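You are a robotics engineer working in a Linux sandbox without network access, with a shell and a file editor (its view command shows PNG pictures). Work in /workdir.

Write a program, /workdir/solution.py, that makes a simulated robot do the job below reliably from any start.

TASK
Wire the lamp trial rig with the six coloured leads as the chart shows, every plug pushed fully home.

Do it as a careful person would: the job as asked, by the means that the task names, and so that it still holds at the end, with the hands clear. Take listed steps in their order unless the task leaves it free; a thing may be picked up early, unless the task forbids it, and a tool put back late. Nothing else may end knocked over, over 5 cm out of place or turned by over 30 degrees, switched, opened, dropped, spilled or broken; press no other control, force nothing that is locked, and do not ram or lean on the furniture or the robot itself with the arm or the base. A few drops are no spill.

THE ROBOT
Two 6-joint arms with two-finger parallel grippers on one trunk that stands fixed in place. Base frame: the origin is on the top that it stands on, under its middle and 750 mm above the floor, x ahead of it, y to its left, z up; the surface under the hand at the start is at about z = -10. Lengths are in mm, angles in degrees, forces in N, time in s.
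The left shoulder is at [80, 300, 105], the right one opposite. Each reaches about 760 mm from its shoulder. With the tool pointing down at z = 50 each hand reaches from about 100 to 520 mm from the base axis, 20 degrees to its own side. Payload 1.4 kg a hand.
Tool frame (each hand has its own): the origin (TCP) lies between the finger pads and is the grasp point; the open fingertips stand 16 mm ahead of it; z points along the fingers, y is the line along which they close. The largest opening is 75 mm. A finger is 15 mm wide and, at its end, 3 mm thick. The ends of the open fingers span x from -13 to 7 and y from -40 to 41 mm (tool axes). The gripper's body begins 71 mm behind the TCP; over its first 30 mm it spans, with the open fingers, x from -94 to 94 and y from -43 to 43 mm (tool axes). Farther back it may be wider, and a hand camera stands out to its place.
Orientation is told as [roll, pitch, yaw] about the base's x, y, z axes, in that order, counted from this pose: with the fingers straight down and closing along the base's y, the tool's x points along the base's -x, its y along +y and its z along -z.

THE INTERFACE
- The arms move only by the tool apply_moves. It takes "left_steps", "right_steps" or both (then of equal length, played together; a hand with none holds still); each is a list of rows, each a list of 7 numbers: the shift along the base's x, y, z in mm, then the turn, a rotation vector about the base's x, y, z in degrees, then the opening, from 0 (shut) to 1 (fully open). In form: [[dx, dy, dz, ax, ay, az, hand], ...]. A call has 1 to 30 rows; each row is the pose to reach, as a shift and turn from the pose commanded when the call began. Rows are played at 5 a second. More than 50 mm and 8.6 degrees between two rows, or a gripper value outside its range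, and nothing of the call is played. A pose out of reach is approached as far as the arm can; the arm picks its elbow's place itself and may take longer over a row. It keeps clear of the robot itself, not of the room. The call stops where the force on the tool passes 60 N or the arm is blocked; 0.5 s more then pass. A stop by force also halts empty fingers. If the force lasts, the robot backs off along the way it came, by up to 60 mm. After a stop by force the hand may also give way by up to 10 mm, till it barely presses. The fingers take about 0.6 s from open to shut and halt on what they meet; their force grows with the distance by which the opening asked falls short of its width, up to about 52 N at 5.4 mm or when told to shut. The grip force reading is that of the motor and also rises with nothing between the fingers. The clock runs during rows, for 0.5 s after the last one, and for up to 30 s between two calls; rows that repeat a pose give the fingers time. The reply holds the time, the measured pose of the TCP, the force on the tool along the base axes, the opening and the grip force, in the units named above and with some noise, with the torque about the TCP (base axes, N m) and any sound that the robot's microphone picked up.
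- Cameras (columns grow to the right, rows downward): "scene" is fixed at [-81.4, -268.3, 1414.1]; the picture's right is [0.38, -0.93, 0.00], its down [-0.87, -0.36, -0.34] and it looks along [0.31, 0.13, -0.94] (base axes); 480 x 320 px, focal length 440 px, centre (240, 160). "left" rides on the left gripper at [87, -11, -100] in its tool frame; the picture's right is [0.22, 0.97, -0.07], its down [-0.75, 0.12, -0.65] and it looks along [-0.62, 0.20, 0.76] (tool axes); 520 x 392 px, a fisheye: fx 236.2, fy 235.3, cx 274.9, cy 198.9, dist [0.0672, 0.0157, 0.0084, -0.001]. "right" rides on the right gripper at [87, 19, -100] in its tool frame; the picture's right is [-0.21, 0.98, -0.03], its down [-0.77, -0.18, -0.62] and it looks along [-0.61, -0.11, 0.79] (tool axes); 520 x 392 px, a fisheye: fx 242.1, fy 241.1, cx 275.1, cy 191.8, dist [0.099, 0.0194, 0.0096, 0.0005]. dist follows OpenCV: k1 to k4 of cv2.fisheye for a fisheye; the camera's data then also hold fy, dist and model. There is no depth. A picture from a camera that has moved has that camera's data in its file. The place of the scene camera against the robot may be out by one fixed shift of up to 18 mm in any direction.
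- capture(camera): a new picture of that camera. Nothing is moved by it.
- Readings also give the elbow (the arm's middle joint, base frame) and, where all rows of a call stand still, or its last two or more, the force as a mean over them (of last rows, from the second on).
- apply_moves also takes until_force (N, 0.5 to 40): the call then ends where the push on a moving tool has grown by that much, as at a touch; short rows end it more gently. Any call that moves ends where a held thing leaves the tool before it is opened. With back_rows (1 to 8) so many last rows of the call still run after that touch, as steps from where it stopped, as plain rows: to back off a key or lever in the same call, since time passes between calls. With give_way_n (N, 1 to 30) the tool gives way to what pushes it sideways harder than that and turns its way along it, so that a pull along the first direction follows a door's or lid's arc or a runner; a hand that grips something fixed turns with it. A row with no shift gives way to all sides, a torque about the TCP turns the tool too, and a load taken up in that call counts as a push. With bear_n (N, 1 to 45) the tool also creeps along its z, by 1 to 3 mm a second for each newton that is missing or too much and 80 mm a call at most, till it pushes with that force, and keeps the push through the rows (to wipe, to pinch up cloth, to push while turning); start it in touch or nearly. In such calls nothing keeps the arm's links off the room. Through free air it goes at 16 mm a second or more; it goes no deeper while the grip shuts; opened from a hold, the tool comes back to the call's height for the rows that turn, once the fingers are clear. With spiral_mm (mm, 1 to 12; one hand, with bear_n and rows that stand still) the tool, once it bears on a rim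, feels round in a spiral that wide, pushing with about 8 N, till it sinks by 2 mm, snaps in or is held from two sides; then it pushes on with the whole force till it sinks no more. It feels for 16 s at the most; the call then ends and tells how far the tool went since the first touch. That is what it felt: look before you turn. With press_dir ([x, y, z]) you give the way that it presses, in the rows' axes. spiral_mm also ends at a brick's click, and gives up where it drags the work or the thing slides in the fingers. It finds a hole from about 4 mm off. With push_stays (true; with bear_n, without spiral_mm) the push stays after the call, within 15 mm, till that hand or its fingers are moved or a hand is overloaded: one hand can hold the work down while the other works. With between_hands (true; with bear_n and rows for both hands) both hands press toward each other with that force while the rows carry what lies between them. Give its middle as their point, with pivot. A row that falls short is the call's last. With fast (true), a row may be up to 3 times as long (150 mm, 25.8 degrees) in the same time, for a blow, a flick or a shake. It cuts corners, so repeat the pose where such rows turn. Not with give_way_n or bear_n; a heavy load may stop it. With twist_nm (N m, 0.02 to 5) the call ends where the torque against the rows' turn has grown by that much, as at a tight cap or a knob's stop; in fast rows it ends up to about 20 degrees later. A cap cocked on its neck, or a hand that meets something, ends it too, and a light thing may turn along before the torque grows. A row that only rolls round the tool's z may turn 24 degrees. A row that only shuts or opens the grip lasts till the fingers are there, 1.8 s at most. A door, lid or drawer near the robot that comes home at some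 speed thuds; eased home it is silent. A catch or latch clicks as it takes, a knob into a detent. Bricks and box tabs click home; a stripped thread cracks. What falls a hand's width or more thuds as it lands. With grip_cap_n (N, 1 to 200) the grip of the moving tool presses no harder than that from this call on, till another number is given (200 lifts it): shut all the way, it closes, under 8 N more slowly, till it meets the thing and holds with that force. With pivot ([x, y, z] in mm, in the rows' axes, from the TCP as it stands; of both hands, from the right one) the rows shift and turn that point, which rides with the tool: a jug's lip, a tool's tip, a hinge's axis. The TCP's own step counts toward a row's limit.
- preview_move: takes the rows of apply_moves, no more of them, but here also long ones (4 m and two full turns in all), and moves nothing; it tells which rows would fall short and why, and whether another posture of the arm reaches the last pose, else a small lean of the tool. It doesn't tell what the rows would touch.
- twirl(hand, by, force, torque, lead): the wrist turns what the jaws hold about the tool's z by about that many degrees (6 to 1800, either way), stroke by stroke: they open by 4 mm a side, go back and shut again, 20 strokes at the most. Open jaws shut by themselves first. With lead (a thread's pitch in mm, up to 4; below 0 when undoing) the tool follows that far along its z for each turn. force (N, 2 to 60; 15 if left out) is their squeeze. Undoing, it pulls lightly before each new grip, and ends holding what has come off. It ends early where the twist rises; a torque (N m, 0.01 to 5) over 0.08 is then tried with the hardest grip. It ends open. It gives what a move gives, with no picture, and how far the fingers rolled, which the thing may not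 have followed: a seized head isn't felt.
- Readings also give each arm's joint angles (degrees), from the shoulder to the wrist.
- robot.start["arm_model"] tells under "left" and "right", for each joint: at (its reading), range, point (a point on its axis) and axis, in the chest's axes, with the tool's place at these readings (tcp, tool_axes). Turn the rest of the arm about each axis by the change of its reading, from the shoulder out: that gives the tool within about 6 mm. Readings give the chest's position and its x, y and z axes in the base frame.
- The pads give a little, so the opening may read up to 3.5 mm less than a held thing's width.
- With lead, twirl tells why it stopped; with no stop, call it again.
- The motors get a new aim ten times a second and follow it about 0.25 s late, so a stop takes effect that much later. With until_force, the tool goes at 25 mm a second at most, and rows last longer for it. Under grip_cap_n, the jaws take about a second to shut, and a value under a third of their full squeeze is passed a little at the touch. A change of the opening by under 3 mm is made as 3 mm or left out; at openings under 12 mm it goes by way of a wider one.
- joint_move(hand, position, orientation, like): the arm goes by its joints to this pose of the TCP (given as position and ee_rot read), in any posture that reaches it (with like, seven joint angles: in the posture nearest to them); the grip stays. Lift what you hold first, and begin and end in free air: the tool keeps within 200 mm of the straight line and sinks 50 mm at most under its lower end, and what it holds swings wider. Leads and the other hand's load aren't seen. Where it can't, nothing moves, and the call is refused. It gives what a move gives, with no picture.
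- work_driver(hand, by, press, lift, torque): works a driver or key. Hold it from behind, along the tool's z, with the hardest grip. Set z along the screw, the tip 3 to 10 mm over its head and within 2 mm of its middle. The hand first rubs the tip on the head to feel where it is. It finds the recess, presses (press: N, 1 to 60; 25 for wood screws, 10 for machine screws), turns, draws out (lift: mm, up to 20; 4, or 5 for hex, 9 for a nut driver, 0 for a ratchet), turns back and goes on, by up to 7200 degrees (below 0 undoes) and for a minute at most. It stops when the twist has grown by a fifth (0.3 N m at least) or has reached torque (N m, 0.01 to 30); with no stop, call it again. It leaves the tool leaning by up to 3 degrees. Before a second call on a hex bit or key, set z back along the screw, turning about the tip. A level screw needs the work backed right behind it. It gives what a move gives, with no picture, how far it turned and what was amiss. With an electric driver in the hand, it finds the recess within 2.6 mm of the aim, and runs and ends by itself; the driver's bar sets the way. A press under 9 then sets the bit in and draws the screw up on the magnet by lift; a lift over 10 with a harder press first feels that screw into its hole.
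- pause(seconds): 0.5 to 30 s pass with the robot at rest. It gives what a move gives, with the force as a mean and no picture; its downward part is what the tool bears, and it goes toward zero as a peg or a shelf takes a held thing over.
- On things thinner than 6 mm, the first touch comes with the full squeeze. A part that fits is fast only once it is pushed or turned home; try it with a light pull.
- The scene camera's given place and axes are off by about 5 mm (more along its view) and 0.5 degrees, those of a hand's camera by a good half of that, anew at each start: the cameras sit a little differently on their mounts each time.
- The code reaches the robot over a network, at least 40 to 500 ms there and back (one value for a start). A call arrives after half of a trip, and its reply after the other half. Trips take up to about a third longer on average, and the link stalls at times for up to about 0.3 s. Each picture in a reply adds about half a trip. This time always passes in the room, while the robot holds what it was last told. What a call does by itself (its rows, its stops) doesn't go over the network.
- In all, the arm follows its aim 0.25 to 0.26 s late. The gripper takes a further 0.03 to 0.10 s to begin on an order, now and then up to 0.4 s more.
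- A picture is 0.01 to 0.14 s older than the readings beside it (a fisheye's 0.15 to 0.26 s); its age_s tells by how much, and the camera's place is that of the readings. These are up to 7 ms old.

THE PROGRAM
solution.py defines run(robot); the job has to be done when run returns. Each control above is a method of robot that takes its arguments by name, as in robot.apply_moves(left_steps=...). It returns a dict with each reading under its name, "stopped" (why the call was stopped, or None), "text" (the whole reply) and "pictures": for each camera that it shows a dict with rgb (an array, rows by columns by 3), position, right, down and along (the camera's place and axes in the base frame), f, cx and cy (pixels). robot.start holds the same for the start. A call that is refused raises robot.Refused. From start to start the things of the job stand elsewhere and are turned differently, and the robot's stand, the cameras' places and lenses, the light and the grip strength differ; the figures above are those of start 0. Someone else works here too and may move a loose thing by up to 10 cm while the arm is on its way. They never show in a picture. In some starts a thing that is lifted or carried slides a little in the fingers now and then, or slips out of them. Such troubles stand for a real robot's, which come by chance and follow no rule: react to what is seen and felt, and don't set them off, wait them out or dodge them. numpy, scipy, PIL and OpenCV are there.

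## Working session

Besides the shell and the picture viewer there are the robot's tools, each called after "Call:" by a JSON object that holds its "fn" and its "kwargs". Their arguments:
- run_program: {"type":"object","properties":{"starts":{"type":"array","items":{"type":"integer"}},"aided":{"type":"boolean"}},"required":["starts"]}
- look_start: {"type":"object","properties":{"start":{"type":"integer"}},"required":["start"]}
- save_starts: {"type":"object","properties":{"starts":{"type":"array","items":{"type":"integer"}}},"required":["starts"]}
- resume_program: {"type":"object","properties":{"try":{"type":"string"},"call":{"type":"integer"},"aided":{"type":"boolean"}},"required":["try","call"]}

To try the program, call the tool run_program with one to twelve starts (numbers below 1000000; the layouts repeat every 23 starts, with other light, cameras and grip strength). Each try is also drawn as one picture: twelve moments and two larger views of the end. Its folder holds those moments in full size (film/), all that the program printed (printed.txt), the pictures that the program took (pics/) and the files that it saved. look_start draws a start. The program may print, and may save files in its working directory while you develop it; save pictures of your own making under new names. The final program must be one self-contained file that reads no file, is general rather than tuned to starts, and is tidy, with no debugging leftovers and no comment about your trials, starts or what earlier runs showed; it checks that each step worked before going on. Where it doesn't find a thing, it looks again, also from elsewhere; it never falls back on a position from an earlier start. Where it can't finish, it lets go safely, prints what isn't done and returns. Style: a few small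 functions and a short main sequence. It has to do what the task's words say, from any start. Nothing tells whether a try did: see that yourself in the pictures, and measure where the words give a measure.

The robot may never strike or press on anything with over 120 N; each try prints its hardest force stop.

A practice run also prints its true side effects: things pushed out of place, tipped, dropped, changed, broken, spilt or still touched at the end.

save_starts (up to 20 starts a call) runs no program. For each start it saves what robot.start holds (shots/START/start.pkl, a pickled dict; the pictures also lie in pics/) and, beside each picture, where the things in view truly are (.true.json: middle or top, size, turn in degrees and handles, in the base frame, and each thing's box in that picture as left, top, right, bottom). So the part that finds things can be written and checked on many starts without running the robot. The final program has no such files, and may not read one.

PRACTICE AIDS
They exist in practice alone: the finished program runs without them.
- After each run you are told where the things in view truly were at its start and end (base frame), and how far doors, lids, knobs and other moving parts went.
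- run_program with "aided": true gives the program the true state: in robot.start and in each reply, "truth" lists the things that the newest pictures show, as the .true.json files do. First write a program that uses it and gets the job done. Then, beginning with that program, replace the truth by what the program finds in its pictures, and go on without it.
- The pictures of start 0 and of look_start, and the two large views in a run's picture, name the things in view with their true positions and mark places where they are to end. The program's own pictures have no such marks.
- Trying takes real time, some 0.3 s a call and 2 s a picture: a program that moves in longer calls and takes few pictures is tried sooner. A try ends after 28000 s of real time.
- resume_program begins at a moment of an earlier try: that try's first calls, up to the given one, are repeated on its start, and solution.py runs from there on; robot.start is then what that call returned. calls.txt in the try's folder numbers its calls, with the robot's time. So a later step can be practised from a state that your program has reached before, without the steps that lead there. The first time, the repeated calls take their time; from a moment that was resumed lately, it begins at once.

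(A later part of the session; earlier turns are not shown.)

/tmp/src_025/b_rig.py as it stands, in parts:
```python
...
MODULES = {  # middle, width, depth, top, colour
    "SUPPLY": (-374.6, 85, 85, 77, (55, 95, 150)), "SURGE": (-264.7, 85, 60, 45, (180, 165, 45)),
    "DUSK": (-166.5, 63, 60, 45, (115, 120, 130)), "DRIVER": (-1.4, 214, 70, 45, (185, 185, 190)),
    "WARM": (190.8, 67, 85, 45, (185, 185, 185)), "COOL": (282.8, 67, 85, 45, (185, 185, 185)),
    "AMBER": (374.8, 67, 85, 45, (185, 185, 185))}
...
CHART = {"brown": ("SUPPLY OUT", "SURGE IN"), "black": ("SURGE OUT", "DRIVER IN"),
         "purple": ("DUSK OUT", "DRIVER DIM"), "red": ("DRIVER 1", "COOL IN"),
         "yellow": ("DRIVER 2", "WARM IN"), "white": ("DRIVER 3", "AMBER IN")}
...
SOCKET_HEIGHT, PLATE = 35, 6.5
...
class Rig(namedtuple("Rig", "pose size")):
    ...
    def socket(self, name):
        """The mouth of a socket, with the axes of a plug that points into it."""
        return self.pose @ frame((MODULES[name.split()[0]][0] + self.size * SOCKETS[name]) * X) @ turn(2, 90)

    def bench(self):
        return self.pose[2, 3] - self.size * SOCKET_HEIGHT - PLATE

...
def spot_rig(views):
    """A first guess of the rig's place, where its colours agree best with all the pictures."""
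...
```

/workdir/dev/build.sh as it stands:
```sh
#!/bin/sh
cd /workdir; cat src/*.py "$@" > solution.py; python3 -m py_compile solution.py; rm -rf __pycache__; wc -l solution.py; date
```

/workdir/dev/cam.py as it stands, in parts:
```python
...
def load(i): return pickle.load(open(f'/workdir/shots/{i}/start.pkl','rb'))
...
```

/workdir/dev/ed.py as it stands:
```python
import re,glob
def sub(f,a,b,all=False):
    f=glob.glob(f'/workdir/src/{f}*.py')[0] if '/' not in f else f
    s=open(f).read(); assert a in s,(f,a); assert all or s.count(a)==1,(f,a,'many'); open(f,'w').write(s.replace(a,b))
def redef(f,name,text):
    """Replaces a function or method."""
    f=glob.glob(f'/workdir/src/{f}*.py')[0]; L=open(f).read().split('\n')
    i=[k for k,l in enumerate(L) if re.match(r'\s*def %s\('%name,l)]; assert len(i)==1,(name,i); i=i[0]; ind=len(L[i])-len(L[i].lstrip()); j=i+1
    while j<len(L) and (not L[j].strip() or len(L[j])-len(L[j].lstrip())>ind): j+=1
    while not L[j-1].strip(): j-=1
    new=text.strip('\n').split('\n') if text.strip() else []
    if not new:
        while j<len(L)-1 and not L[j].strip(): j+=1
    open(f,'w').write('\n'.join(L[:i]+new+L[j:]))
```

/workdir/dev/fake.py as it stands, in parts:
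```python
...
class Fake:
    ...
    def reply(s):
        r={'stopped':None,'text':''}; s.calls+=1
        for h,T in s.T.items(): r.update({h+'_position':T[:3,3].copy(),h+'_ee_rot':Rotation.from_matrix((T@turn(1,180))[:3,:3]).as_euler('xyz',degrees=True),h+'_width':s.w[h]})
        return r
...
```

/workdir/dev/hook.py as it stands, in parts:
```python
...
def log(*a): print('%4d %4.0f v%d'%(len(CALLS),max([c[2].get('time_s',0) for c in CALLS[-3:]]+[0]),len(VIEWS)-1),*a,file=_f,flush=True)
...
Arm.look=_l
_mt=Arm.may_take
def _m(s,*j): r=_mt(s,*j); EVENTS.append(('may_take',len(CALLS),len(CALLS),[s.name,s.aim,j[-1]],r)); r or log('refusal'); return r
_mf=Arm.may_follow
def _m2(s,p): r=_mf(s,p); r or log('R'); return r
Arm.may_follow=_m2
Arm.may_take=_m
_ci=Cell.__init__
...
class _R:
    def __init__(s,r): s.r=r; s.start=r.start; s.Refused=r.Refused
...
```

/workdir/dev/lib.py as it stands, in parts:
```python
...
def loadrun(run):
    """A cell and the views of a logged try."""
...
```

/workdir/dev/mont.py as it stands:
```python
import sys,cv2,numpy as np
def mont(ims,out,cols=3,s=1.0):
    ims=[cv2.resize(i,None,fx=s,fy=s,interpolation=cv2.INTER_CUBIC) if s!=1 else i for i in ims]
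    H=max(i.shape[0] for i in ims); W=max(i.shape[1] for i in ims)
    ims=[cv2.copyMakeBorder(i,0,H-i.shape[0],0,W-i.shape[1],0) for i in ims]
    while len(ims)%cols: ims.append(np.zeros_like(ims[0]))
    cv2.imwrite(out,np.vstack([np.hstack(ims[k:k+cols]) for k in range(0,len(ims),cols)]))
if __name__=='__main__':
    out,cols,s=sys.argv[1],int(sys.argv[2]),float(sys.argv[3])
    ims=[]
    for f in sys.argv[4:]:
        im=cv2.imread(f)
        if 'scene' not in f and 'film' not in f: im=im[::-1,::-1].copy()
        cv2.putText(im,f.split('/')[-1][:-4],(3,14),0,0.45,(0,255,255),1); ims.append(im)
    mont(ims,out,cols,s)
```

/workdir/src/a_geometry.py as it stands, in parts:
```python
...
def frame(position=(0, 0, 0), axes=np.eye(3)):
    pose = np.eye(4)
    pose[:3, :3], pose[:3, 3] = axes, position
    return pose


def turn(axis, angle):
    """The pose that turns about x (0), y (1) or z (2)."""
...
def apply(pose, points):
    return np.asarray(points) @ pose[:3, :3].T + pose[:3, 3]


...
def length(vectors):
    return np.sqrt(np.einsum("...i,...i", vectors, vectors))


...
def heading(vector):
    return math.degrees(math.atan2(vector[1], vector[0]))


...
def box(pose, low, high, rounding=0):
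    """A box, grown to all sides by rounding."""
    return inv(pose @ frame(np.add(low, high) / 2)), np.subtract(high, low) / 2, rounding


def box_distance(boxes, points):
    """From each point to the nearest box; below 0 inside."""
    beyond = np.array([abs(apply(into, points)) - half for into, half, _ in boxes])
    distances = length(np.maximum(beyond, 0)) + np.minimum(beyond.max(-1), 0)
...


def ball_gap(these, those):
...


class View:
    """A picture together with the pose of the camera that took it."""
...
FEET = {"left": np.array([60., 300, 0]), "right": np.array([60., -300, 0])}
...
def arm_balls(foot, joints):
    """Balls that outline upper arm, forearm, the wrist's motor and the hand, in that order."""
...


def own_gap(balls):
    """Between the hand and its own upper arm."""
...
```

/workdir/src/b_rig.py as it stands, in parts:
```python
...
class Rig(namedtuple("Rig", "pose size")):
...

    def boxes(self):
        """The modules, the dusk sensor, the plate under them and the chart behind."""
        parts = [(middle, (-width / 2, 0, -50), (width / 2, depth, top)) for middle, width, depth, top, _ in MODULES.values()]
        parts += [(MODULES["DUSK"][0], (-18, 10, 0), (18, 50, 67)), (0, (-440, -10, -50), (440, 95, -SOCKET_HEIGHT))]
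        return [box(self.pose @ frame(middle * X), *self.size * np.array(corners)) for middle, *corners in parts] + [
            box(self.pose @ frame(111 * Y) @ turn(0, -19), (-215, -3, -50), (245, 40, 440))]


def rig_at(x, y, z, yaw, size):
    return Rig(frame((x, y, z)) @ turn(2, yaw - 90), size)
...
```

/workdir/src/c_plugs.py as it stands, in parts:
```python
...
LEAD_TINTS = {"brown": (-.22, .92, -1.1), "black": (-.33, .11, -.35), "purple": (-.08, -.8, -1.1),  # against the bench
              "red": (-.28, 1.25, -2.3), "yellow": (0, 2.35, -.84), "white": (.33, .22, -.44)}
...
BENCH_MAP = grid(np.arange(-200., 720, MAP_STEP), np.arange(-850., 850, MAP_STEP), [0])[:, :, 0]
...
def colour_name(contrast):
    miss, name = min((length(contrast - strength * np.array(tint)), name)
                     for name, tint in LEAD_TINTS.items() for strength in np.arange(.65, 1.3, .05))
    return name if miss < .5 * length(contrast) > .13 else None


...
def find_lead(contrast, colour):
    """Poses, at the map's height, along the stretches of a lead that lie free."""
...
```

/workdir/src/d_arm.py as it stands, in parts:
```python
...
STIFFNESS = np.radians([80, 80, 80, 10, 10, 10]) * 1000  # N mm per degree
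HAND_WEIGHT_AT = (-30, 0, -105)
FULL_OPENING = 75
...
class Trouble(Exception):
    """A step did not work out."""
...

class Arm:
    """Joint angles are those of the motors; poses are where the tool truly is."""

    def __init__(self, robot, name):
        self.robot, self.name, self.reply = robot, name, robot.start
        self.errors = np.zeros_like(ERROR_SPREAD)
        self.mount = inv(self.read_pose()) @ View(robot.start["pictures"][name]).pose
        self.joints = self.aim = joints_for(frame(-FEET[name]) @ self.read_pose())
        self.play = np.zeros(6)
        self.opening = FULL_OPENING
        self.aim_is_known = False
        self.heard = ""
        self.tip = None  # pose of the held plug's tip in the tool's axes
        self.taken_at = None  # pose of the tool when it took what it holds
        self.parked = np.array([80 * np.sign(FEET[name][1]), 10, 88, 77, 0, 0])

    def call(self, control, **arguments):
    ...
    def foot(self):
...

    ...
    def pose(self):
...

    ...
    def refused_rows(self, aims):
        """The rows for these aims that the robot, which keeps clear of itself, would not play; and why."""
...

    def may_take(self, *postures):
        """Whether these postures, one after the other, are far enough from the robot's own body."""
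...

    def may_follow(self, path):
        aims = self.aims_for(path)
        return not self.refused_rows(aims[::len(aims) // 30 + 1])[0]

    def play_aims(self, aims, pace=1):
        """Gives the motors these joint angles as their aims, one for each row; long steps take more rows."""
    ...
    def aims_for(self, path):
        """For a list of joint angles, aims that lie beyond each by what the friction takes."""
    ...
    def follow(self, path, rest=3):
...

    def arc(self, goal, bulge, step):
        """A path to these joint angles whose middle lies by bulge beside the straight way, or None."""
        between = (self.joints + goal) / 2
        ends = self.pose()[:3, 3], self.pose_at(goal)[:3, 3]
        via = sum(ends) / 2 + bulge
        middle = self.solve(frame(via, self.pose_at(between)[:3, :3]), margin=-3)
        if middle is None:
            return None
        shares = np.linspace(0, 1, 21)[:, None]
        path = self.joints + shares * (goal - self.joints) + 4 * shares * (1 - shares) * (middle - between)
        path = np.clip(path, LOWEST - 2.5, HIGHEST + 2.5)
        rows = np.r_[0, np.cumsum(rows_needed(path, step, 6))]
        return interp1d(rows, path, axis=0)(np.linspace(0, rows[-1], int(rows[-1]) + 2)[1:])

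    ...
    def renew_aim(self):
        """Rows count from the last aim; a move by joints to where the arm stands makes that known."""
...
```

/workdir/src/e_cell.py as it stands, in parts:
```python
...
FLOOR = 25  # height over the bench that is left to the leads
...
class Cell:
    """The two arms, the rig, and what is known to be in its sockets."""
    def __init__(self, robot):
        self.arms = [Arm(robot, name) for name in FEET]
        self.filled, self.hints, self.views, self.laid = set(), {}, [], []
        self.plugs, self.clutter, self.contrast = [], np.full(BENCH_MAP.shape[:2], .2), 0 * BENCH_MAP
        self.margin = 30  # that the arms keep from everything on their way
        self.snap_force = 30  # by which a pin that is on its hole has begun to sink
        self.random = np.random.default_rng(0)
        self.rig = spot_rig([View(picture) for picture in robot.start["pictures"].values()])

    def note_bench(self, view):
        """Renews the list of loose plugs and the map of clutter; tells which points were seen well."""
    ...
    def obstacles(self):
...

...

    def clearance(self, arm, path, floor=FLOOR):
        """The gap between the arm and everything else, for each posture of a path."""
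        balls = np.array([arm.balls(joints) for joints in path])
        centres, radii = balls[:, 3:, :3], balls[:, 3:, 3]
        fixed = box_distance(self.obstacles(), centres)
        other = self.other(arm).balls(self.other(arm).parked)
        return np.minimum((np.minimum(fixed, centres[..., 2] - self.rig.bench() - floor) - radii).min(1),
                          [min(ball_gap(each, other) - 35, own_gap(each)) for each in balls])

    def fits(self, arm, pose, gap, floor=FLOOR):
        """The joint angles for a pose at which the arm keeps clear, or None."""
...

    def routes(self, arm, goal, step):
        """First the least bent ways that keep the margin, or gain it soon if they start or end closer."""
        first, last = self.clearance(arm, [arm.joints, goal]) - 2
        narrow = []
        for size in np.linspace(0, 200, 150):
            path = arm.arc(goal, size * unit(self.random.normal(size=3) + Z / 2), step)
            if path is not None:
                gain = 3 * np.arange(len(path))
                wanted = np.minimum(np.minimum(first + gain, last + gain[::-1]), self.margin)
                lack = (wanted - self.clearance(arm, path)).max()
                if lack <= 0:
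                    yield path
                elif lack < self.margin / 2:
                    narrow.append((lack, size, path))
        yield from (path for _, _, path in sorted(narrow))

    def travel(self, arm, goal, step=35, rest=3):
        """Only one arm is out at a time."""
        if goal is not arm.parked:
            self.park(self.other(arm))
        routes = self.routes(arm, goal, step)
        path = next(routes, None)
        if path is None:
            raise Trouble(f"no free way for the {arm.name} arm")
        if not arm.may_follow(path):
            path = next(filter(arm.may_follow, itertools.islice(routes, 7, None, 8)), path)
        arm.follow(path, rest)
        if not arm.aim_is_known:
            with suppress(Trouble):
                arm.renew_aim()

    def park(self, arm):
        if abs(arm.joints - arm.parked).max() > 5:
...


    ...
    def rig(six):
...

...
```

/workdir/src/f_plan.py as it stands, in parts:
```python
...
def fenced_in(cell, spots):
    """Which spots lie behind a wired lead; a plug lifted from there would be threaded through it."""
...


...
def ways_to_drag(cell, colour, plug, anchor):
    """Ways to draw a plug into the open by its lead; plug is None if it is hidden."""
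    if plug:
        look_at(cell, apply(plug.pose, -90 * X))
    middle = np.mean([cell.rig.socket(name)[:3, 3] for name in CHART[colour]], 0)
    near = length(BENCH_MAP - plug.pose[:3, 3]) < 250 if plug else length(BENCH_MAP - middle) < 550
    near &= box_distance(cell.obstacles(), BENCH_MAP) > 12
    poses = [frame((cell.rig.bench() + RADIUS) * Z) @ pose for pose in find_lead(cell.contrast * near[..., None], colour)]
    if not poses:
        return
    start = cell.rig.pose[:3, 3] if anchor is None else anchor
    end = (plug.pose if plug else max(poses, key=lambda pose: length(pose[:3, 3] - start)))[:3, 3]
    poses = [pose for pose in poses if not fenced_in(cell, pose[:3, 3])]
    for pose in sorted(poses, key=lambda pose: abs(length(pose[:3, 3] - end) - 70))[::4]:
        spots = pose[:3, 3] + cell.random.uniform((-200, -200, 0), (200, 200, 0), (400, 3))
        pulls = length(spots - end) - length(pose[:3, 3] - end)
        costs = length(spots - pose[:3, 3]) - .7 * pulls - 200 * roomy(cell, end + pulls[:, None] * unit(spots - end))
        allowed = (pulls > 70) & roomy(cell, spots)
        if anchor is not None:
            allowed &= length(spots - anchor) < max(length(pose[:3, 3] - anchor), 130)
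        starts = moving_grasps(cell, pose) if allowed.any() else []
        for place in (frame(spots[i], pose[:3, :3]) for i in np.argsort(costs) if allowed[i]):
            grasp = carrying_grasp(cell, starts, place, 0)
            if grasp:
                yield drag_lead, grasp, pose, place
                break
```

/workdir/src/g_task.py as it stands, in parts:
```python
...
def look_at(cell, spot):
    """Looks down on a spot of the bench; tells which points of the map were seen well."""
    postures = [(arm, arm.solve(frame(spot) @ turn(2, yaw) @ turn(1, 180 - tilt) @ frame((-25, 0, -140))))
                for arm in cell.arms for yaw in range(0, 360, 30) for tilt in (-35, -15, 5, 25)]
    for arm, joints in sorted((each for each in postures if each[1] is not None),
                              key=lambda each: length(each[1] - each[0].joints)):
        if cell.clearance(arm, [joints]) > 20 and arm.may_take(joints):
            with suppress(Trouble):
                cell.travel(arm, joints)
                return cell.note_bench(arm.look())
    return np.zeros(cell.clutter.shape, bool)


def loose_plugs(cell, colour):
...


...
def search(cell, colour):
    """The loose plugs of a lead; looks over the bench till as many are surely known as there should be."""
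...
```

```bash
cd /workdir && cat > /tmp/t4.py <<'E'
exec(open('/workdir/dev/lib.py').read())
O=pickle.load(open('/tmp/b1.pkl','rb'))+pickle.load(open('/tmp/b2.pkl','rb'))
for n in LEAD_TINTS:
    print(n,LEAD_TINTS[n])
    for run in sorted({o[0] for o in O}):
        A=np.array([o[8]-o[9] for o in O if o[3]==n and o[0]==run])
        if len(A): print('  ',run[4:],len(A),np.median(A,0),A.min(0),A.max(0))
for o in O:
    if o[0]=='026_start70' and o[3] in('red','brown'): print(o[1:4],'%.2f'%o[4],o[5].round(),round(o[6]),o[7].round(),o[8],o[9])
E
python3 /tmp/t4.py
```

```text
brown (-0.22, 0.92, -1.1)
   start15 20 [-0.1   0.76 -0.96] [-0.24  0.55 -1.13] [-0.04  0.91 -0.67]
   start12 14 [-0.26  0.97 -1.  ] [-0.55  0.7  -1.1 ] [-0.22  1.03 -0.75]
   start46 23 [-0.09  0.77 -1.08] [-0.21  0.5  -1.2 ] [-0.02  0.92 -0.79]
   start47 22 [-0.19  0.68 -1.11] [-0.37  0.47 -1.23] [-0.14  0.8  -0.79]
   start48 19 [-0.16  0.98 -1.09] [-0.24  0.75 -1.24] [-0.06  1.12 -0.78]
   start51 19 [-0.14  0.89 -0.98] [-0.28  0.76 -1.2 ] [-0.    1.14 -0.79]
   start53 20 [-0.21  1.08 -1.21] [-0.4   0.76 -1.37] [-0.08  1.35 -0.84]
   start66 65 [-0.2   0.97 -1.06] [-0.48  0.59 -1.17] [-0.06  1.22 -0.74]
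   start70 22 [-0.12  0.81 -1.17] [-0.25  0.5  -1.3 ] [-0.03  0.91 -0.81]
black (-0.33, 0.11, -0.35)
   start15 12 [-0.34 -0.   -0.35] [-0.71 -0.03 -0.4 ] [-0.16  0.02 -0.17]
   start12 14 [-0.52  0.07 -0.29] [-0.68  0.04 -0.35] [-0.31  0.11 -0.23]
   start46 19 [-0.35 -0.02 -0.42] [-0.51 -0.07 -0.55] [-0.14  0.01 -0.28]
   start47 21 [-0.41 -0.01 -0.36] [-0.66 -0.05 -0.45] [-0.31  0.02 -0.26]
   start48 11 [-0.41  0.26 -0.43] [-0.62  0.19 -0.52] [-0.33  0.3  -0.29]
   start51 16 [-0.38  0.13 -0.31] [-0.77  0.08 -0.4 ] [-0.22  0.18 -0.14]
   start53 15 [-0.35  0.12 -0.52] [-0.54  0.07 -0.65] [-0.24  0.14 -0.44]
   start66 18 [-0.35  0.14 -0.29] [-0.63  0.11 -0.35] [-0.26  0.22 -0.23]
   start70 12 [-0.3   0.07 -0.49] [-0.43  0.04 -0.6 ] [-0.17  0.1  -0.4 ]
purple (-0.08, -0.8, -1.1)
   start15 17 [ 0.03 -0.87 -1.06] [-0.14 -0.96 -1.24] [ 0.14 -0.71 -0.76]
   start12 17 [-0.13 -0.85 -1.04] [-0.36 -0.99 -1.19] [-0.04 -0.73 -0.82]
   start46 25 [ 0.03 -0.94 -1.09] [-0.23 -1.04 -1.3 ] [ 0.14 -0.81 -0.89]
   start47 30 [-0.07 -0.91 -0.99] [-0.23 -1.06 -1.15] [ 0.03 -0.82 -0.77]
   start48 26 [-0.05 -0.57 -1.06] [-0.18 -0.66 -1.29] [ 0.02 -0.46 -0.82]
   start51 28 [ 0.   -0.8  -0.98] [-0.09 -1.   -1.13] [ 0.09 -0.61 -0.68]
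   start53 19 [-0.02 -0.83 -1.28] [-0.14 -0.9  -1.55] [ 0.03 -0.68 -1.04]
   start66 40 [-0.08 -0.83 -0.95] [-0.28 -0.93 -1.1 ] [ 0.05 -0.65 -0.74]
   start70 32 [ 0.02 -0.86 -1.11] [-0.12 -0.97 -1.34] [ 0.13 -0.67 -0.92]
red (-0.28, 1.25, -2.3)
   start15 18 [-0.12  1.28 -2.22] [-0.35  0.79 -2.64] [-0.02  1.68 -1.56]
   start12 17 [-0.28  1.38 -2.51] [-0.54  1.01 -2.9 ] [-0.18  1.69 -1.92]
   start46 24 [-0.12  1.2  -2.29] [-0.44  0.78 -2.6 ] [-0.03  1.52 -1.68]
   start47 29 [-0.32  0.79 -2.51] [-0.52  0.56 -2.83] [-0.14  0.87 -1.77]
   start48 15 [-0.23  1.3  -2.35] [-0.46  0.9  -2.73] [-0.15  1.54 -1.57]
   start51 13 [-0.23  0.87 -2.56] [-0.55  0.83 -2.89] [-0.08  1.31 -2.19]
   start53 20 [-0.22  1.62 -2.53] [-0.44  1.13 -2.73] [-0.09  1.74 -1.84]
   start66 34 [-0.25  1.13 -2.21] [-0.5   0.78 -2.65] [-0.1   1.43 -1.66]
   start70 20 [-0.2   0.95 -2.4 ] [-0.47  0.76 -2.89] [-0.03  1.33 -1.28]
yellow (0, 2.35, -0.84)
   start15 18 [ 0.14  2.41 -0.75] [-0.    1.84 -0.84] [ 0.2   2.81 -0.62]
   start12 20 [-0.04  2.83 -0.8 ] [-0.29  2.15 -0.87] [ 0.01  3.15 -0.61]
   start46 14 [ 0.17  2.44 -0.85] [-0.02  1.97 -0.89] [ 0.21  2.59 -0.67]
   start47 13 [ 0.02  2.05 -0.87] [-0.31  1.69 -0.98] [ 0.09  2.29 -0.67]
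   start48 10 [ 0.09  2.26 -0.81] [-0.14  1.82 -0.93] [ 0.12  2.52 -0.65]
   start51 10 [ 0.05  2.26 -0.82] [-0.01  1.9  -0.99] [ 0.14  2.42 -0.72]
   start53 12 [ 0.1   2.45 -0.88] [-0.1   2.27 -0.98] [ 0.14  3.16 -0.7 ]
   start66 17 [ 0.07  2.36 -0.75] [-0.08  1.72 -0.79] [ 0.14  2.78 -0.57]
   start70 16 [ 0.15  2.32 -0.94] [-0.21  1.8  -1.02] [ 0.2   2.44 -0.72]
white (0.33, 0.22, -0.44)
   start15 22 [ 0.41  0.07 -0.38] [ 0.29  0.06 -0.49] [ 0.49  0.13 -0.28]
   start12 11 [ 0.19  0.16 -0.35] [ 0.05  0.13 -0.47] [ 0.33  0.2  -0.27]
   start46 19 [ 0.4   0.05 -0.41] [ 0.22  0.04 -0.58] [ 0.49  0.06 -0.27]
   start47 19 [ 0.36  0.08 -0.41] [ 0.17  0.06 -0.53] [ 0.42  0.14 -0.27]
   start48 10 [ 0.25  0.33 -0.45] [ 0.08  0.25 -0.57] [ 0.34  0.4  -0.3 ]
   start51 19 [ 0.33  0.19 -0.36] [ 0.26  0.16 -0.46] [ 0.4   0.23 -0.28]
   start53 21 [ 0.37  0.18 -0.54] [ 0.25  0.14 -0.64] [ 0.42  0.23 -0.4 ]
   start66 22 [ 0.37  0.26 -0.35] [ 0.21  0.19 -0.39] [ 0.43  0.29 -0.23]
   start70 24 [ 0.47  0.15 -0.5 ] [ 0.25  0.07 -0.69] [ 0.54  0.25 -0.32]
(1, False, 'red') 0.99 [ 256. -165.    7.] 264 [95. 50.] [ 2.67  0.78 -0.67] [2.7  0.01 0.61]
(1, False, 'brown') 0.98 [237. 123.   7.] 296 [351. 198.] [ 2.65  0.82 -0.69] [2.82 0.01 0.51]
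(2, False, 'brown') 0.98 [ 256. -166.    7.] 230 [254. 146.] [ 2.63  0.8  -0.69] [2.66 0.01 0.61]
(4, False, 'red') 0.98 [238. 123.   7.] 210 [193.  90.] [ 2.65  0.87 -0.71] [ 2.71 -0.02  0.69]
(5, False, 'red') 0.99 [237. 125.   7.] 214 [454.  32.] [ 2.64  0.85 -0.7 ] [ 2.72 -0.01  0.63]
(5, False, 'brown') 0.99 [ 256. -164.    7.] 265 [82. 62.] [ 2.57  0.85 -0.71] [2.71 0.03 0.54]
(6, False, 'red') 0.99 [237. 124.   7.] 205 [362.  56.] [ 2.64  0.9  -0.73] [ 2.71 -0.02  0.67]
(6, False, 'brown') 0.95 [ 257. -165.    7.] 337 [125. 204.] [ 2.62  0.76 -0.64] [2.78 0.04 0.45]
(7, False, 'brown') 0.93 [238. 123.   7.] 205 [189. 133.] [ 2.65  0.71 -0.61] [2.76 0.02 0.54]
(8, False, 'brown') 0.99 [ 255. -164.    7.] 216 [322. 133.] [ 2.59  0.8  -0.68] [2.66 0.01 0.61]
(10, False, 'brown') 0.99 [ 256. -164.    7.] 286 [392. 127.] [ 2.61  0.81 -0.66] [2.71 0.01 0.59]
(10, False, 'red') 0.86 [ -28. -247.    7.] 348 [134. 153.] [ 2.58  0.84 -1.97] [2.92 0.02 0.43]
(11, False, 'red') 0.99 [238. 124.   7.] 176 [264.  72.] [ 2.59  0.93 -0.77] [ 2.72 -0.01  0.65]
(11, False, 'brown') 0.85 [ 257. -162.    7.] 374 [271. 295.] [ 2.7   0.57 -0.48] [2.84 0.07 0.33]
(12, False, 'brown') 0.95 [237. 125.   7.] 255 [146. 117.] [ 2.66  0.85 -0.65] [ 2.89 -0.02  0.47]
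(13, False, 'brown') 0.94 [ 256. -165.    7.] 229 [230. 129.] [ 2.73  0.86 -0.66] [ 2.81 -0.02  0.55]
(15, False, 'brown') 0.94 [ 257. -164.    7.] 341 [178. 194.] [ 2.71  0.84 -0.63] [ 2.79 -0.03  0.58]
(19, False, 'brown') 0.96 [239. 124.   7.] 243 [268. 148.] [ 2.78  0.78 -0.6 ] [ 2.81 -0.06  0.63]
(22, False, 'red') 0.93 [ 101. -608.    7.] 192 [267.  86.] [ 2.73  1.02 -1.82] [3.02 0.02 0.33]
(28, False, 'brown') 0.95 [ 256. -164.    7.] 310 [425.  85.] [ 2.63  0.83 -0.61] [ 2.74 -0.02  0.56]
(33, False, 'brown') 0.88 [ 256. -162.    7.] 377 [405. 115.] [ 2.69  0.76 -0.53] [2.83 0.   0.47]
(38, True, 'red') 0.98 [ 104. -611.    7.] 212 [134. 136.] [ 2.54  1.12 -2.06] [ 2.96 -0.02  0.45]
(42, False, 'brown') 0.90 [ 256. -165.    7.] 276 [300.  92.] [ 2.65  0.82 -0.57] [2.9  0.01 0.43]
(43, False, 'red') 0.97 [ 101. -611.    7.] 317 [132. 156.] [ 2.68  1.25 -2.26] [ 2.96 -0.02  0.44]
(44, False, 'brown') 0.92 [ 255. -162.    7.] 323 [458.  41.] [ 2.6   0.9  -0.63] [ 2.73 -0.01  0.54]
(46, False, 'red') 0.94 [ 103. -612.    7.] 327 [324. 172.] [ 2.6   1.18 -2.14] [ 2.94 -0.01  0.42]
(50, False, 'red') 0.99 [ 101. -610.    7.] 242 [89. 39.] [ 2.68  1.28 -2.25] [ 2.9  -0.05  0.55]
(58, True, 'brown') 0.97 [237. 125.   7.] 171 [241.  90.] [ 2.78  0.79 -0.59] [ 2.92 -0.01  0.45]
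(59, False, 'red') 0.99 [ 102. -614.    7.] 246 [239.  66.] [ 2.71  1.13 -2.04] [ 2.89 -0.04  0.5 ]
(60, False, 'red') 0.99 [ -30. -246.    7.] 239 [284.  75.] [ 2.66  0.91 -2.34] [ 2.82 -0.    0.55]
(61, True, 'red') 0.98 [ 102. -613.    7.] 169 [239.  88.] [ 2.69  1.11 -2.12] [ 2.92 -0.03  0.47]
(65, False, 'red') 0.98 [   0. -339.    7.] 259 [182.  45.] [ 2.61  0.96 -2.36] [2.82 0.   0.49]
(68, False, 'brown') 0.94 [ 255. -164.    7.] 299 [407.  84.] [ 2.67  0.81 -0.62] [ 2.77 -0.02  0.57]
(76, False, 'brown') 0.99 [240. 123.   7.] 309 [488.  87.] [ 2.73  0.79 -0.61] [ 2.85 -0.02  0.47]
(80, False, 'red') 1.00 [   2. -339.    7.] 254 [408. 106.] [ 2.84  0.93 -1.71] [ 2.89 -0.04  0.51]
(88, False, 'red') 0.98 [ 257. -165.    7.] 261 [178. 138.] [ 2.66  0.79 -0.67] [2.7  0.01 0.63]
(92, False, 'brown') 0.97 [ 255. -165.    7.] 338 [ 61. 128.] [ 2.67  0.85 -0.64] [ 2.76 -0.03  0.58]
(96, False, 'red') 1.00 [   2. -338.    7.] 255 [406. 106.] [ 2.86  0.93 -1.72] [ 2.91 -0.04  0.51]
(97, True, 'brown') 0.95 [239. 124.   7.] 169 [246.  79.] [ 2.74  0.74 -0.59] [ 2.87 -0.01  0.43]
(110, True, 'brown') 0.95 [ 231. -111.    7.] 171 [288. 109.] [ 2.7   0.68 -0.6 ] [2.8  0.04 0.43]
(124, False, 'red') 0.83 [   1. -337.    7.] 372 [173. 168.] [ 2.49  0.86 -1.97] [2.89 0.02 0.43]
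(172, False, 'red') 0.84 [   1. -336.    7.] 351 [173. 148.] [ 2.44  0.92 -2.16] [2.92 0.02 0.43]
```

```bash
cd /workdir && cp -r src /tmp/src_026 && cat > /tmp/e.py <<'E'
import sys; sys.path.insert(0,'dev')
from ed import *
redef('b','boxes','''
    def boxes(self):
        """The modules, the dusk sensor, the plate under them, the chart behind and the bench's two posts."""
        parts = [(middle, (-width / 2, 0, -50), (width / 2, depth, top)) for middle, width, depth, top, _ in MODULES.values()]
        parts += [(MODULES["DUSK"][0], (-18, 10, 0), (18, 50, 67)), (0, (-440, -10, -50), (440, 95, -SOCKET_HEIGHT))]
        boxes = [box(self.pose @ frame(middle * X), *self.size * np.array(corners)) for middle, *corners in parts]
        boxes += [box(self.pose @ frame(111 * Y) @ turn(0, -19), (-215, -3, -50), (245, 40, 440))]
        return boxes + [box(self.pose @ frame(across * X), (-42, 280, -50), (42, 365, 1000)) for across in (-708, 732)]
''')
sub('c','np.arange(.65, 1.3, .05))\n    return name if miss < .5 * length(contrast) > .13 else None','np.arange(.8, 1.3, .05))\n    return name if miss < .55 * length(contrast) > .14 else None')
sub('d','''        self.parked = np.array([80 * np.sign(FEET[name][1]), 10, 88, 77, 0, 0])
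''','''        self.parked = parking_posture(rig, FEET[name])
        self.barred = []  # postures at which the arm was held up
''')
sub('d','def __init__(self, robot, name):','def __init__(self, robot, name, rig):')
sub('d','''class Arm:''','''def parking_posture(rig, foot):
    """A posture that is swung as far aside as the rig and its bench allow."""
    for yaw, bends in itertools.product((80, 60, 40, 20), ((10, 88, 77, 0, 0), (-25, 125, 65, 0, 0))):
        sweep = [np.array([share * yaw * np.sign(foot[1]), *bends]) for share in np.linspace(.5, 1, 6)]
        balls = np.vstack([arm_balls(frame(foot), joints) for joints in sweep])
        if min(box_distance(rig.boxes(), balls[:, :3]) - balls[:, 3]) > 45:
            break
    return sweep[-1]


class Arm:''')
redef('d','may_take','')
redef('d','may_follow','''
    def may_follow(self, path):
        aims, parts = self.aims_for(path), len(path) // 30 + 1
        return not any(self.refused_rows(aims[part::parts])[0] for part in range(parts))
''')
sub('e','''        self.arms = [Arm(robot, name) for name in FEET]
''','''        self.rig = spot_rig([View(picture) for picture in robot.start["pictures"].values()])
        self.arms = [Arm(robot, name, self.rig) for name in FEET]
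''')
sub('e','''        self.random = np.random.default_rng(0)
        self.rig = spot_rig([View(picture) for picture in robot.start["pictures"].values()])
''','''        self.random = np.random.default_rng(0)
''')
redef('e','clearance','''
    def clearance(self, arm, path, floor=FLOOR):
        """The gap between the arm and everything else, for each posture of a path."""
        balls = np.array([arm.balls(joints) for joints in path])
        centres, radii = balls[:, 3:, :3], balls[:, 3:, 3]
        fixed = np.minimum(box_distance(self.obstacles(), centres), centres[..., 2] - self.rig.bench() - floor)
        other = self.other(arm).balls(self.other(arm).parked)
        return np.min([(fixed - radii).min(1), [min(ball_gap(each, other) - 35, own_gap(each)) for each in balls],
                       *(length((path - joints) * SWEEP) - 15 for joints in arm.barred)], 0)
''')
sub('e','''    def routes(''','''    def may_take(self, arm, *postures):
        """Whether the robot lets the arm go through these postures and bend its elbow a little more."""
        aims = [*np.linspace(arm.aim, postures[0], 10)[1:-1], *postures, postures[-1] + (0, 0, 1.5, 0, 0, 0)]
        rows, why = arm.refused_rows(aims)
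        if "other arm" in why:
            self.park(self.other(arm))
            rows, why = arm.refused_rows(aims)
        return not rows or rows[-1] <= 8 or rows[0] <= 6 and "another posture" in why

    def routes(''')
redef('e','travel','''
    def travel(self, arm, goal, step=35, rest=3):
        """Only one arm is out at a time."""
        if goal is not arm.parked:
            self.park(self.other(arm))
        routes = self.routes(arm, goal, step)
        path = next(routes, None)
        if path is None:
            raise Trouble(f"no free way for the {arm.name} arm")
        if not arm.may_follow(path):
            path = next(filter(arm.may_follow, itertools.islice(routes, 7, None, 8)), path)
        arm.go_warily(path, rest)
        if not arm.aim_is_known:
            with suppress(Trouble):
                arm.renew_aim()
''')
sub('d','''    def arc(''','''    def go_warily(self, path, rest):
        """Follows a path; where something holds the arm up, it backs off and bars that place."""
        way_back = np.array([*path[::-1], self.joints])
        try:
            self.follow(path, rest)
        except Trouble:
            if re.search("blocked|force", self.reply["stopped"] or ""):
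                here = length(way_back - self.joints).argmin()
                self.barred.append((way_back[max(here - 1, 0)] + self.joints) / 2)
                self.follow(way_back[min(here + 1, len(path)):][:2])
            raise

    def arc(''')
sub('d','''HAND_WEIGHT_AT =''','''SWEEP = np.array([6, 6, 5, 4, 3, 1.5])  # how far each joint moves the hand, in mm per degree
HAND_WEIGHT_AT =''')
import re
for f in 'fg':
    p=glob.glob(f'/workdir/src/{f}*.py')[0]; s=open(p).read(); s=re.sub(r'((?:grasp\.)?arm)\.may_take\(',r'cell.may_take(\1, ',s); open(p,'w').write(s)
sub('f','''    if plug:
        look_at(cell, apply(plug.pose, -90 * X))
''','''    for back in (90, 200) if plug else ():
        look_at(cell, apply(plug.pose, -back * X))
''')
sub('f','''< 250 if plug''','''< 300 if plug''')
sub('f','''    near &= box_distance(cell.obstacles(), BENCH_MAP) > 12
''','''    near &= (box_distance(cell.obstacles(), BENCH_MAP) > 12) & ~fenced_in(cell, BENCH_MAP)
''')
sub('f','''    poses = [pose for pose in poses if not fenced_in(cell, pose[:3, 3])]
''','')
sub('dev/hook.py','''_mt=Arm.may_take
def _m(s,*j): r=_mt(s,*j);''','''_mt=Cell.may_take
def _m(c,s,*j): r=_mt(c,s,*j);''')
sub('dev/hook.py','Arm.may_take=_m','Cell.may_take=_m')
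sub('dev/hook.py','>3000','>4500')
E
python3 /tmp/e.py; grep -n may_take src/*; cat > /tmp/t5.py <<'E'
exec(open('/workdir/dev/lib.py').read())
c,V,C=loadrun('026_start70'); print([a.parked for a in c.arms])
Cell.may_take=lambda *a:True
look_at=lambda c,s:print('look',s)
c.filled=V[66].filled
for v in V[65:78]: c.note_bench(v)
p=loose_plugs(c,'red')[0]; print(p.pose[:3,3],heading(p.pose[:,0])); anchor=c.rig.socket('COOL IN')[:3,3]
near=(box_distance(c.obstacles(), BENCH_MAP) > 12) & ~fenced_in(c, BENCH_MAP)
print([q[:2,3].round().tolist() for q in find_lead(c.contrast*near[...,None],'red')])
for w in itertools.islice(ways_to_drag(c,'red',p,anchor),3): print(w[1].arm.name,w[2][:3,3],w[3][:3,3])
im=np.clip(c.contrast[...,::-1]*(-100,100,300)+128,0,255).astype(np.uint8); cv2.imwrite('v/a.png',cv2.resize(im[300:20:-1,400:60:-1],None,fx=2,fy=2))
for r in ('026_start89','025_start66','023_start6'):
    D=pickle.load(open(f'/workdir/runs/{r}/log.pkl','rb')); g=spot_rig([View(p) for p in D['start']['pictures'].values()]); print(r,g.pose[:3,3],heading(g.pose[:,1]),D['numbers'],[parking_posture(g,f) for f in FEET.values()])
E
python3 /tmp/t5.py
```

```text
src/e_cell.py:58:    def may_take(self, arm, *postures):
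src/f_plan.py:33:    return None if ask and joints is not None and not cell.may_take(grasp.arm, *np.linspace(above, joints, 4)) else joints
src/f_plan.py:48:        return all(joints is not None for joints in postures) and cell.may_take(grasp.arm, *postures[:2])
src/f_plan.py:81:        if turns_by(start, end, angle) and cell.may_take(grasp.arm, end):
src/f_plan.py:124:        if turns_by(start, end, -swing(cell, plug.pose, side)) and cell.may_take(grasp.arm, start):
src/g_task.py:9:        if cell.clearance(arm, [joints]) > 20 and cell.may_take(arm, joints):
[array([80., 10., 88., 77.,  0.,  0.]), array([-80.,  10.,  88.,  77.,   0.,   0.])]
[   0.3 -338.7    6.9] 124.0
[[228.0, 40.0], [228.0, 46.0], [228.0, 52.0], [230.0, -40.0], [230.0, -28.0], [230.0, -22.0], [230.0, -16.0], [230.0, -10.0], [230.0, -4.0], [230.0, 2.0]]
look [  50.63 -413.31    6.9 ]
look [ 112.14 -504.51    6.9 ]
026_start89 [ 447. -135.   35.] 43.0 [np.float64(428.0438131162893), np.float64(-128.73713443743964), np.float64(44.012129804099885), 44.495211231017244, np.float64(1.0127975356396257)] [array([40., 10., 88., 77.,  0.,  0.]), array([-80.,  10.,  88.,  77.,   0.,   0.])]
025_start66 [ 442. -142.   35.] 44.00000000000001 [np.float64(435.89807373425896), np.float64(-118.84034338326873), np.float64(44.032924392456586), 45.595756758632895, np.float64(1.0127539565326051)] [array([40., 10., 88., 77.,  0.,  0.]), array([-80.,  10.,  88.,  77.,   0.,   0.])]
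023_start6 [ 450. -169.   35.] 38.0 [np.float64(482.3499907236779), np.float64(-154.25645147148285), np.float64(41.01314298485655), 38.64828839202441, np.float64(1.0202836405693416)] [array([20., 10., 88., 77.,  0.,  0.]), array([-80.,  10.,  88.,  77.,   0.,   0.])]
```

View /workdir/v/a.png

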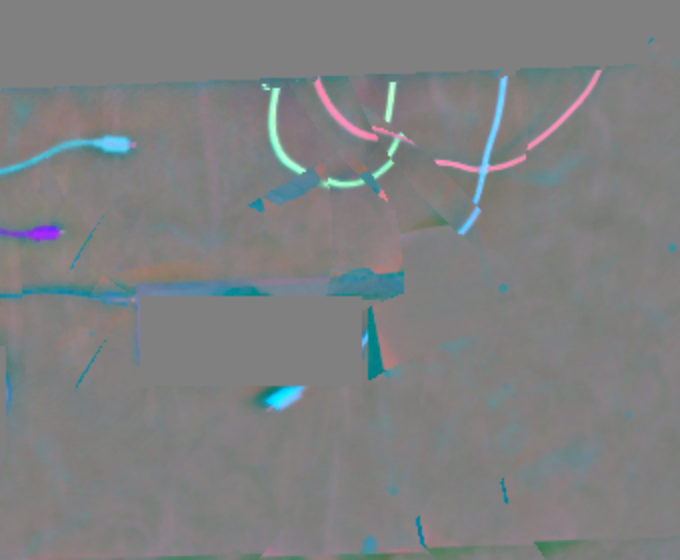

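```bash
cd /workdir && cat > /tmp/e.py <<'E'
import sys; sys.path.insert(0,'dev')
from ed import *
sub('d','''    for yaw, bends in itertools.product((80, 60, 40, 20), ((10, 88, 77, 0, 0), (-25, 125, 65, 0, 0))):
        sweep = [np.array([share * yaw * np.sign(foot[1]), *bends]) for share in np.linspace(.5, 1, 6)]
''','''    for yaw, *bends in [(80, 10, 88, 77)] + [(yaw, -25, 125, 65) for yaw in (60, 40, 20)]:
        sweep = [np.array([share * yaw * np.sign(foot[1]), *bends, 0, 0]) for share in np.linspace(.5, 1, 6)]
''')
sub('f','''    for back in (90, 200) if plug else ():
        look_at(cell, apply(plug.pose, -back * X))
    middle = np.mean([cell.rig.socket(name)[:3, 3] for name in CHART[colour]], 0)
    near = length(BENCH_MAP - plug.pose[:3, 3]) < 300 if plug else length(BENCH_MAP - middle) < 550
''','''    if plug:
        for back in (90, 200):
            look_at(cell, apply(plug.pose, -back * X))
        near = length(BENCH_MAP - apply(plug.pose, -120 * X)) < 170
    else:
        near = length(BENCH_MAP - np.mean([cell.rig.socket(name)[:3, 3] for name in CHART[colour]], 0)) < 550
''')
E
python3 /tmp/e.py; python3 /tmp/t5.py | tail -3 | cut -c1-20,150-400; dev/build.sh dev/hook.py
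```

```text
026_start89 [ 447. -244, np.float64(1.0127975356396257)] [array([ 40., -25., 125.,  65.,   0.,   0.]), array([-80.,  10.,  88.,  77.,   0.,   0.])]
025_start66 [ 442. -5.595756758632895, np.float64(1.0127539565326051)] [array([ 40., -25., 125.,  65.,   0.,   0.]), array([-80.,  10.,  88.,  77.,   0.,   0.])]
023_start6 [ 450. -1, np.float64(1.0202836405693416)] [array([ 20., -25., 125.,  65.,   0.,   0.]), array([-80.,  10.,  88.,  77.,   0.,   0.])]
1458 solution.py
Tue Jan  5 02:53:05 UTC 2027
```

Call:
{"fn": "run_program", "kwargs": {"starts": [54,55,56,57]}}

```text
start 54: the program ran to its end; ended at 224 s after 519 calls; force stops 1, the hardest at 76 N; side effects: none; picture: runs/027_start54/film.png
truly, at the start (base frame, mm): brown rig lead middle [348.0, 10.0, 2.0]; brown lead plug middle [315.0, 119.0, 5.0], turned -110.0 degrees; brown lead plug middle [300.0, -122.0, 5.0], turned -25.0 degrees; black rig lead middle [183.0, 17.0, 2.0]; purple rig lead middle [235.0, 53.0, 2.0]; red rig lead middle [210.0, -511.0, 3.0]; red lead plug middle [149.0, -342.0, 5.0], turned 60.0 degrees; red lead plug middle [305.0, -665.0, 5.0], turned -118.0 degrees; yellow rig lead middle [303.0, -400.0, 2.0]; yellow lead plug middle [316.0, -257.0, 5.0], turned -44.0 degrees; yellow lead plug middle [354.0, -543.0, 5.0], turned -156.0 degrees; white rig lead middle [214.0, -470.0, 3.0]; white lead plug middle [214.0, -267.0, 5.0], turned -7.0 degrees; white lead plug middle [250.0, -666.0, 5.0], turned -152.0 degrees
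truly, at the end (base frame, mm): brown rig lead middle [348.0, 10.0, 2.0]; brown lead plug middle [315.0, 119.0, 5.0], turned -110.0 degrees; brown lead plug middle [300.0, -122.0, 5.0], turned -25.0 degrees; black rig lead middle [183.0, 17.0, 2.0]; black lead plug middle [172.0, 162.0, 5.0], turned 19.0 degrees; black lead plug middle [123.0, -117.0, 5.0], turned -22.0 degrees; purple rig lead middle [235.0, 53.0, 2.0]; purple lead plug middle [225.0, 186.0, 5.0], turned 10.0 degrees; purple lead plug middle [239.0, -77.0, 5.0], turned 26.0 degrees; red rig lead middle [210.0, -511.0, 3.0]; red lead plug middle [149.0, -342.0, 5.0], turned 60.0 degrees; red lead plug middle [305.0, -665.0, 5.0], turned -118.0 degrees; yellow rig lead middle [303.0, -400.0, 2.0]; yellow lead plug middle [316.0, -257.0, 5.0], turned -44.0 degrees; yellow lead plug middle [354.0, -543.0, 5.0], turned -156.0 degrees; white rig lead middle [214.0, -470.0, 3.0]
the rig was not recognised
Not done: no plug in AMBER IN, COOL IN, DRIVER 1, DRIVER 2, DRIVER 3, DRIVER DIM, DRIVER IN, DUSK OUT, SUPPLY OUT, SURGE IN, SURGE OUT, WARM IN.

start 55: the program ran to its end; ended at 994 s after 579 calls; force stops 0; side effects: none; picture: runs/027_start55/film.png
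truly, at the start (base frame, mm): brown rig lead middle [347.0, 62.0, -7.0]; brown lead plug middle [343.0, 204.0, -3.0], turned -159.0 degrees; brown lead plug middle [352.0, -81.0, -3.0], turned 7.0 degrees; black rig lead middle [132.0, -6.0, -7.0]; purple rig lead middle [237.0, 74.0, -7.0]; purple lead plug middle [271.0, 213.0, -3.0], turned 152.0 degrees; red rig lead middle [136.0, -316.0, -7.0]; yellow rig lead middle [351.0, -437.0, -7.0]; yellow lead plug middle [342.0, -285.0, -3.0], turned 27.0 degrees; yellow lead plug middle [338.0, -592.0, -3.0], turned 5.0 degrees; white rig lead middle [269.0, -459.0, -7.0]; white lead plug middle [330.0, -656.0, -3.0], turned 20.0 degrees
truly, at the end (base frame, mm): brown rig lead middle [312.0, 136.0, 18.0]; brown lead plug middle [390.0, 182.0, 32.0], turned -62.0 degrees; brown lead plug middle [387.0, 91.0, 32.0], turned 96.0 degrees; black rig lead middle [310.0, -29.0, 21.0]; black lead plug middle [386.0, 52.0, 32.0], turned 86.0 degrees; black lead plug middle [383.0, -109.0, 32.0], turned -100.0 degrees; purple rig lead middle [310.0, -91.0, 20.0]; purple lead plug middle [385.0, -26.0, 32.0], turned 82.0 degrees; red rig lead middle [299.0, -335.0, 16.0]; yellow rig lead middle [305.0, -308.0, 14.0]; white rig lead middle [303.0, -416.0, 16.0]; white lead plug middle [375.0, -567.0, 32.0], turned 94.0 degrees
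All twelve plugs are home.

start 56: the program ran to its end; ended at 1116 s after 644 calls; force stops 0; side effects: none; picture: runs/027_start56/film.png
truly, at the start (base frame, mm): brown rig lead middle [387.0, 125.0, -6.0]; brown lead plug middle [348.0, 256.0, -3.0], turned -153.0 degrees; brown lead plug middle [372.0, -15.0, -3.0], turned -1.0 degrees; black rig lead middle [122.0, 97.0, -6.0]; black lead plug middle [192.0, 221.0, -3.0], turned -45.0 degrees; black lead plug middle [170.0, -19.0, -3.0], turned -126.0 degrees; purple rig lead middle [317.0, 88.0, -6.0]; purple lead plug middle [318.0, 229.0, -3.0], turned -169.0 degrees; purple lead plug middle [262.0, -43.0, -3.0], turned -36.0 degrees; red rig lead middle [195.0, -341.0, -6.0]; red lead plug middle [207.0, -170.0, -3.0], turned -131.0 degrees; red lead plug middle [76.0, -502.0, -3.0], turned -40.0 degrees; yellow rig lead middle [364.0, -317.0, -6.0]; yellow lead plug middle [316.0, -176.0, -3.0], turned -151.0 degrees; yellow lead plug middle [320.0, -445.0, -3.0], turned -61.0 degrees; white rig lead middle [234.0, -373.0, -6.0]
truly, at the end (base frame, mm): brown rig lead middle [361.0, 138.0, 27.0]; brown lead plug middle [443.0, 191.0, 33.0], turned -96.0 degrees; brown lead plug middle [434.0, 101.0, 32.0], turned 97.0 degrees; black rig lead middle [348.0, -15.0, 21.0]; black lead plug middle [430.0, 62.0, 32.0], turned -77.0 degrees; black lead plug middle [416.0, -98.0, 32.0], turned -107.0 degrees; purple rig lead middle [344.0, -74.0, 19.0]; purple lead plug middle [423.0, -16.0, 32.0], turned 77.0 degrees; purple lead plug middle [412.0, -137.0, 32.0], turned -112.0 degrees; red rig lead middle [316.0, -316.0, 15.0]; red lead plug middle [408.0, -182.0,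 32.0], turned -84.0 degrees; red lead plug middle [383.0, -463.0, 32.0], turned 99.0 degrees; yellow rig lead middle [324.0, -293.0, 14.0]; yellow lead plug middle [404.0, -221.0, 32.0], turned -32.0 degrees; yellow lead plug middle [392.0, -371.0, 32.0], turned -97.0 degrees; white rig lead middle [314.0, -398.0, 16.0]
purple lead: the purple plug is not where it was seen
purple lead: the purple plug is not where it was seen
All twelve plugs are home.

start 57: the program ran to its end; ended at 2001 s after 1260 calls; force stops 0; side effects: none; picture: runs/027_start57/film.png
truly, at the start (base frame, mm): brown rig lead middle [281.0, 34.0, 2.0]; brown lead plug middle [353.0, 158.0, 6.0], turned -28.0 degrees; brown lead plug middle [286.0, -77.0, 6.0], turned -119.0 degrees; black rig lead middle [137.0, 47.0, 2.0]; black lead plug middle [203.0, 169.0, 6.0], turned -69.0 degrees; black lead plug middle [144.0, -106.0, 6.0], turned -173.0 degrees; purple rig lead middle [247.0, 141.0, 2.0]; purple lead plug middle [262.0, 285.0, 6.0], turned 160.0 degrees; purple lead plug middle [236.0, -3.0, 6.0], turned -23.0 degrees; red rig lead middle [212.0, -382.0, 2.0]; red lead plug middle [191.0, -228.0, 6.0], turned 46.0 degrees; red lead plug middle [203.0, -561.0, 6.0], turned -157.0 degrees; yellow rig lead middle [357.0, -443.0, 2.0]; yellow lead plug middle [334.0, -298.0, 6.0], turned -152.0 degrees; yellow lead plug middle [333.0, -595.0, 6.0], turned 1.0 degrees; white rig lead middle [265.0, -363.0, 2.0]
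truly, at the end (base frame, mm): brown rig lead middle [305.0, 173.0, 34.0]; brown lead plug middle [372.0, 199.0, 42.0], turned -88.0 degrees; brown lead plug middle [376.0, 109.0, 42.0], turned 101.0 degrees; black rig lead middle [308.0, -19.0, 32.0]; black lead plug middle [380.0, 68.0, 42.0], turned -83.0 degrees; black lead plug middle [389.0, -87.0, 43.0], turned -87.0 degrees; purple rig lead middle [315.0, -81.0, 28.0]; purple lead plug middle [384.0, -9.0, 42.0], turned 84.0 degrees; purple lead plug middle [392.0, -128.0, 42.0], turned -88.0 degrees; red rig lead middle [324.0, -325.0, 29.0]; red lead plug middle [395.0, -176.0, 43.0], turned -87.0 degrees; red lead plug middle [412.0, -457.0, 42.0], turned -93.0 degrees; yellow rig lead middle [326.0, -302.0, 25.0]; yellow lead plug middle [397.0, -217.0, 42.0], turned -84.0 degrees; yellow lead plug middle [406.0, -365.0, 42.0], turned 111.0 degrees; white rig lead middle [331.0, -408.0, 27.0]
brown lead: no brown plug can be found and reached
brown lead: the lead was not gripped
brown lead: the lead was not gripped
brown lead: the plug doesn't follow the hand
brown lead: the brown plug is not where it was seen
brown lead: the brown plug is not where it was seen
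brown lead: the brown plug was not gripped
brown lead: the right arm can't reach
brown lead: the plug didn't go into SUPPLY OUT
brown lead: the plug didn't go into SUPPLY OUT
brown lead: the plug didn't go into SUPPLY OUT
brown lead: the lead was not gripped
All twelve plugs are home.
```

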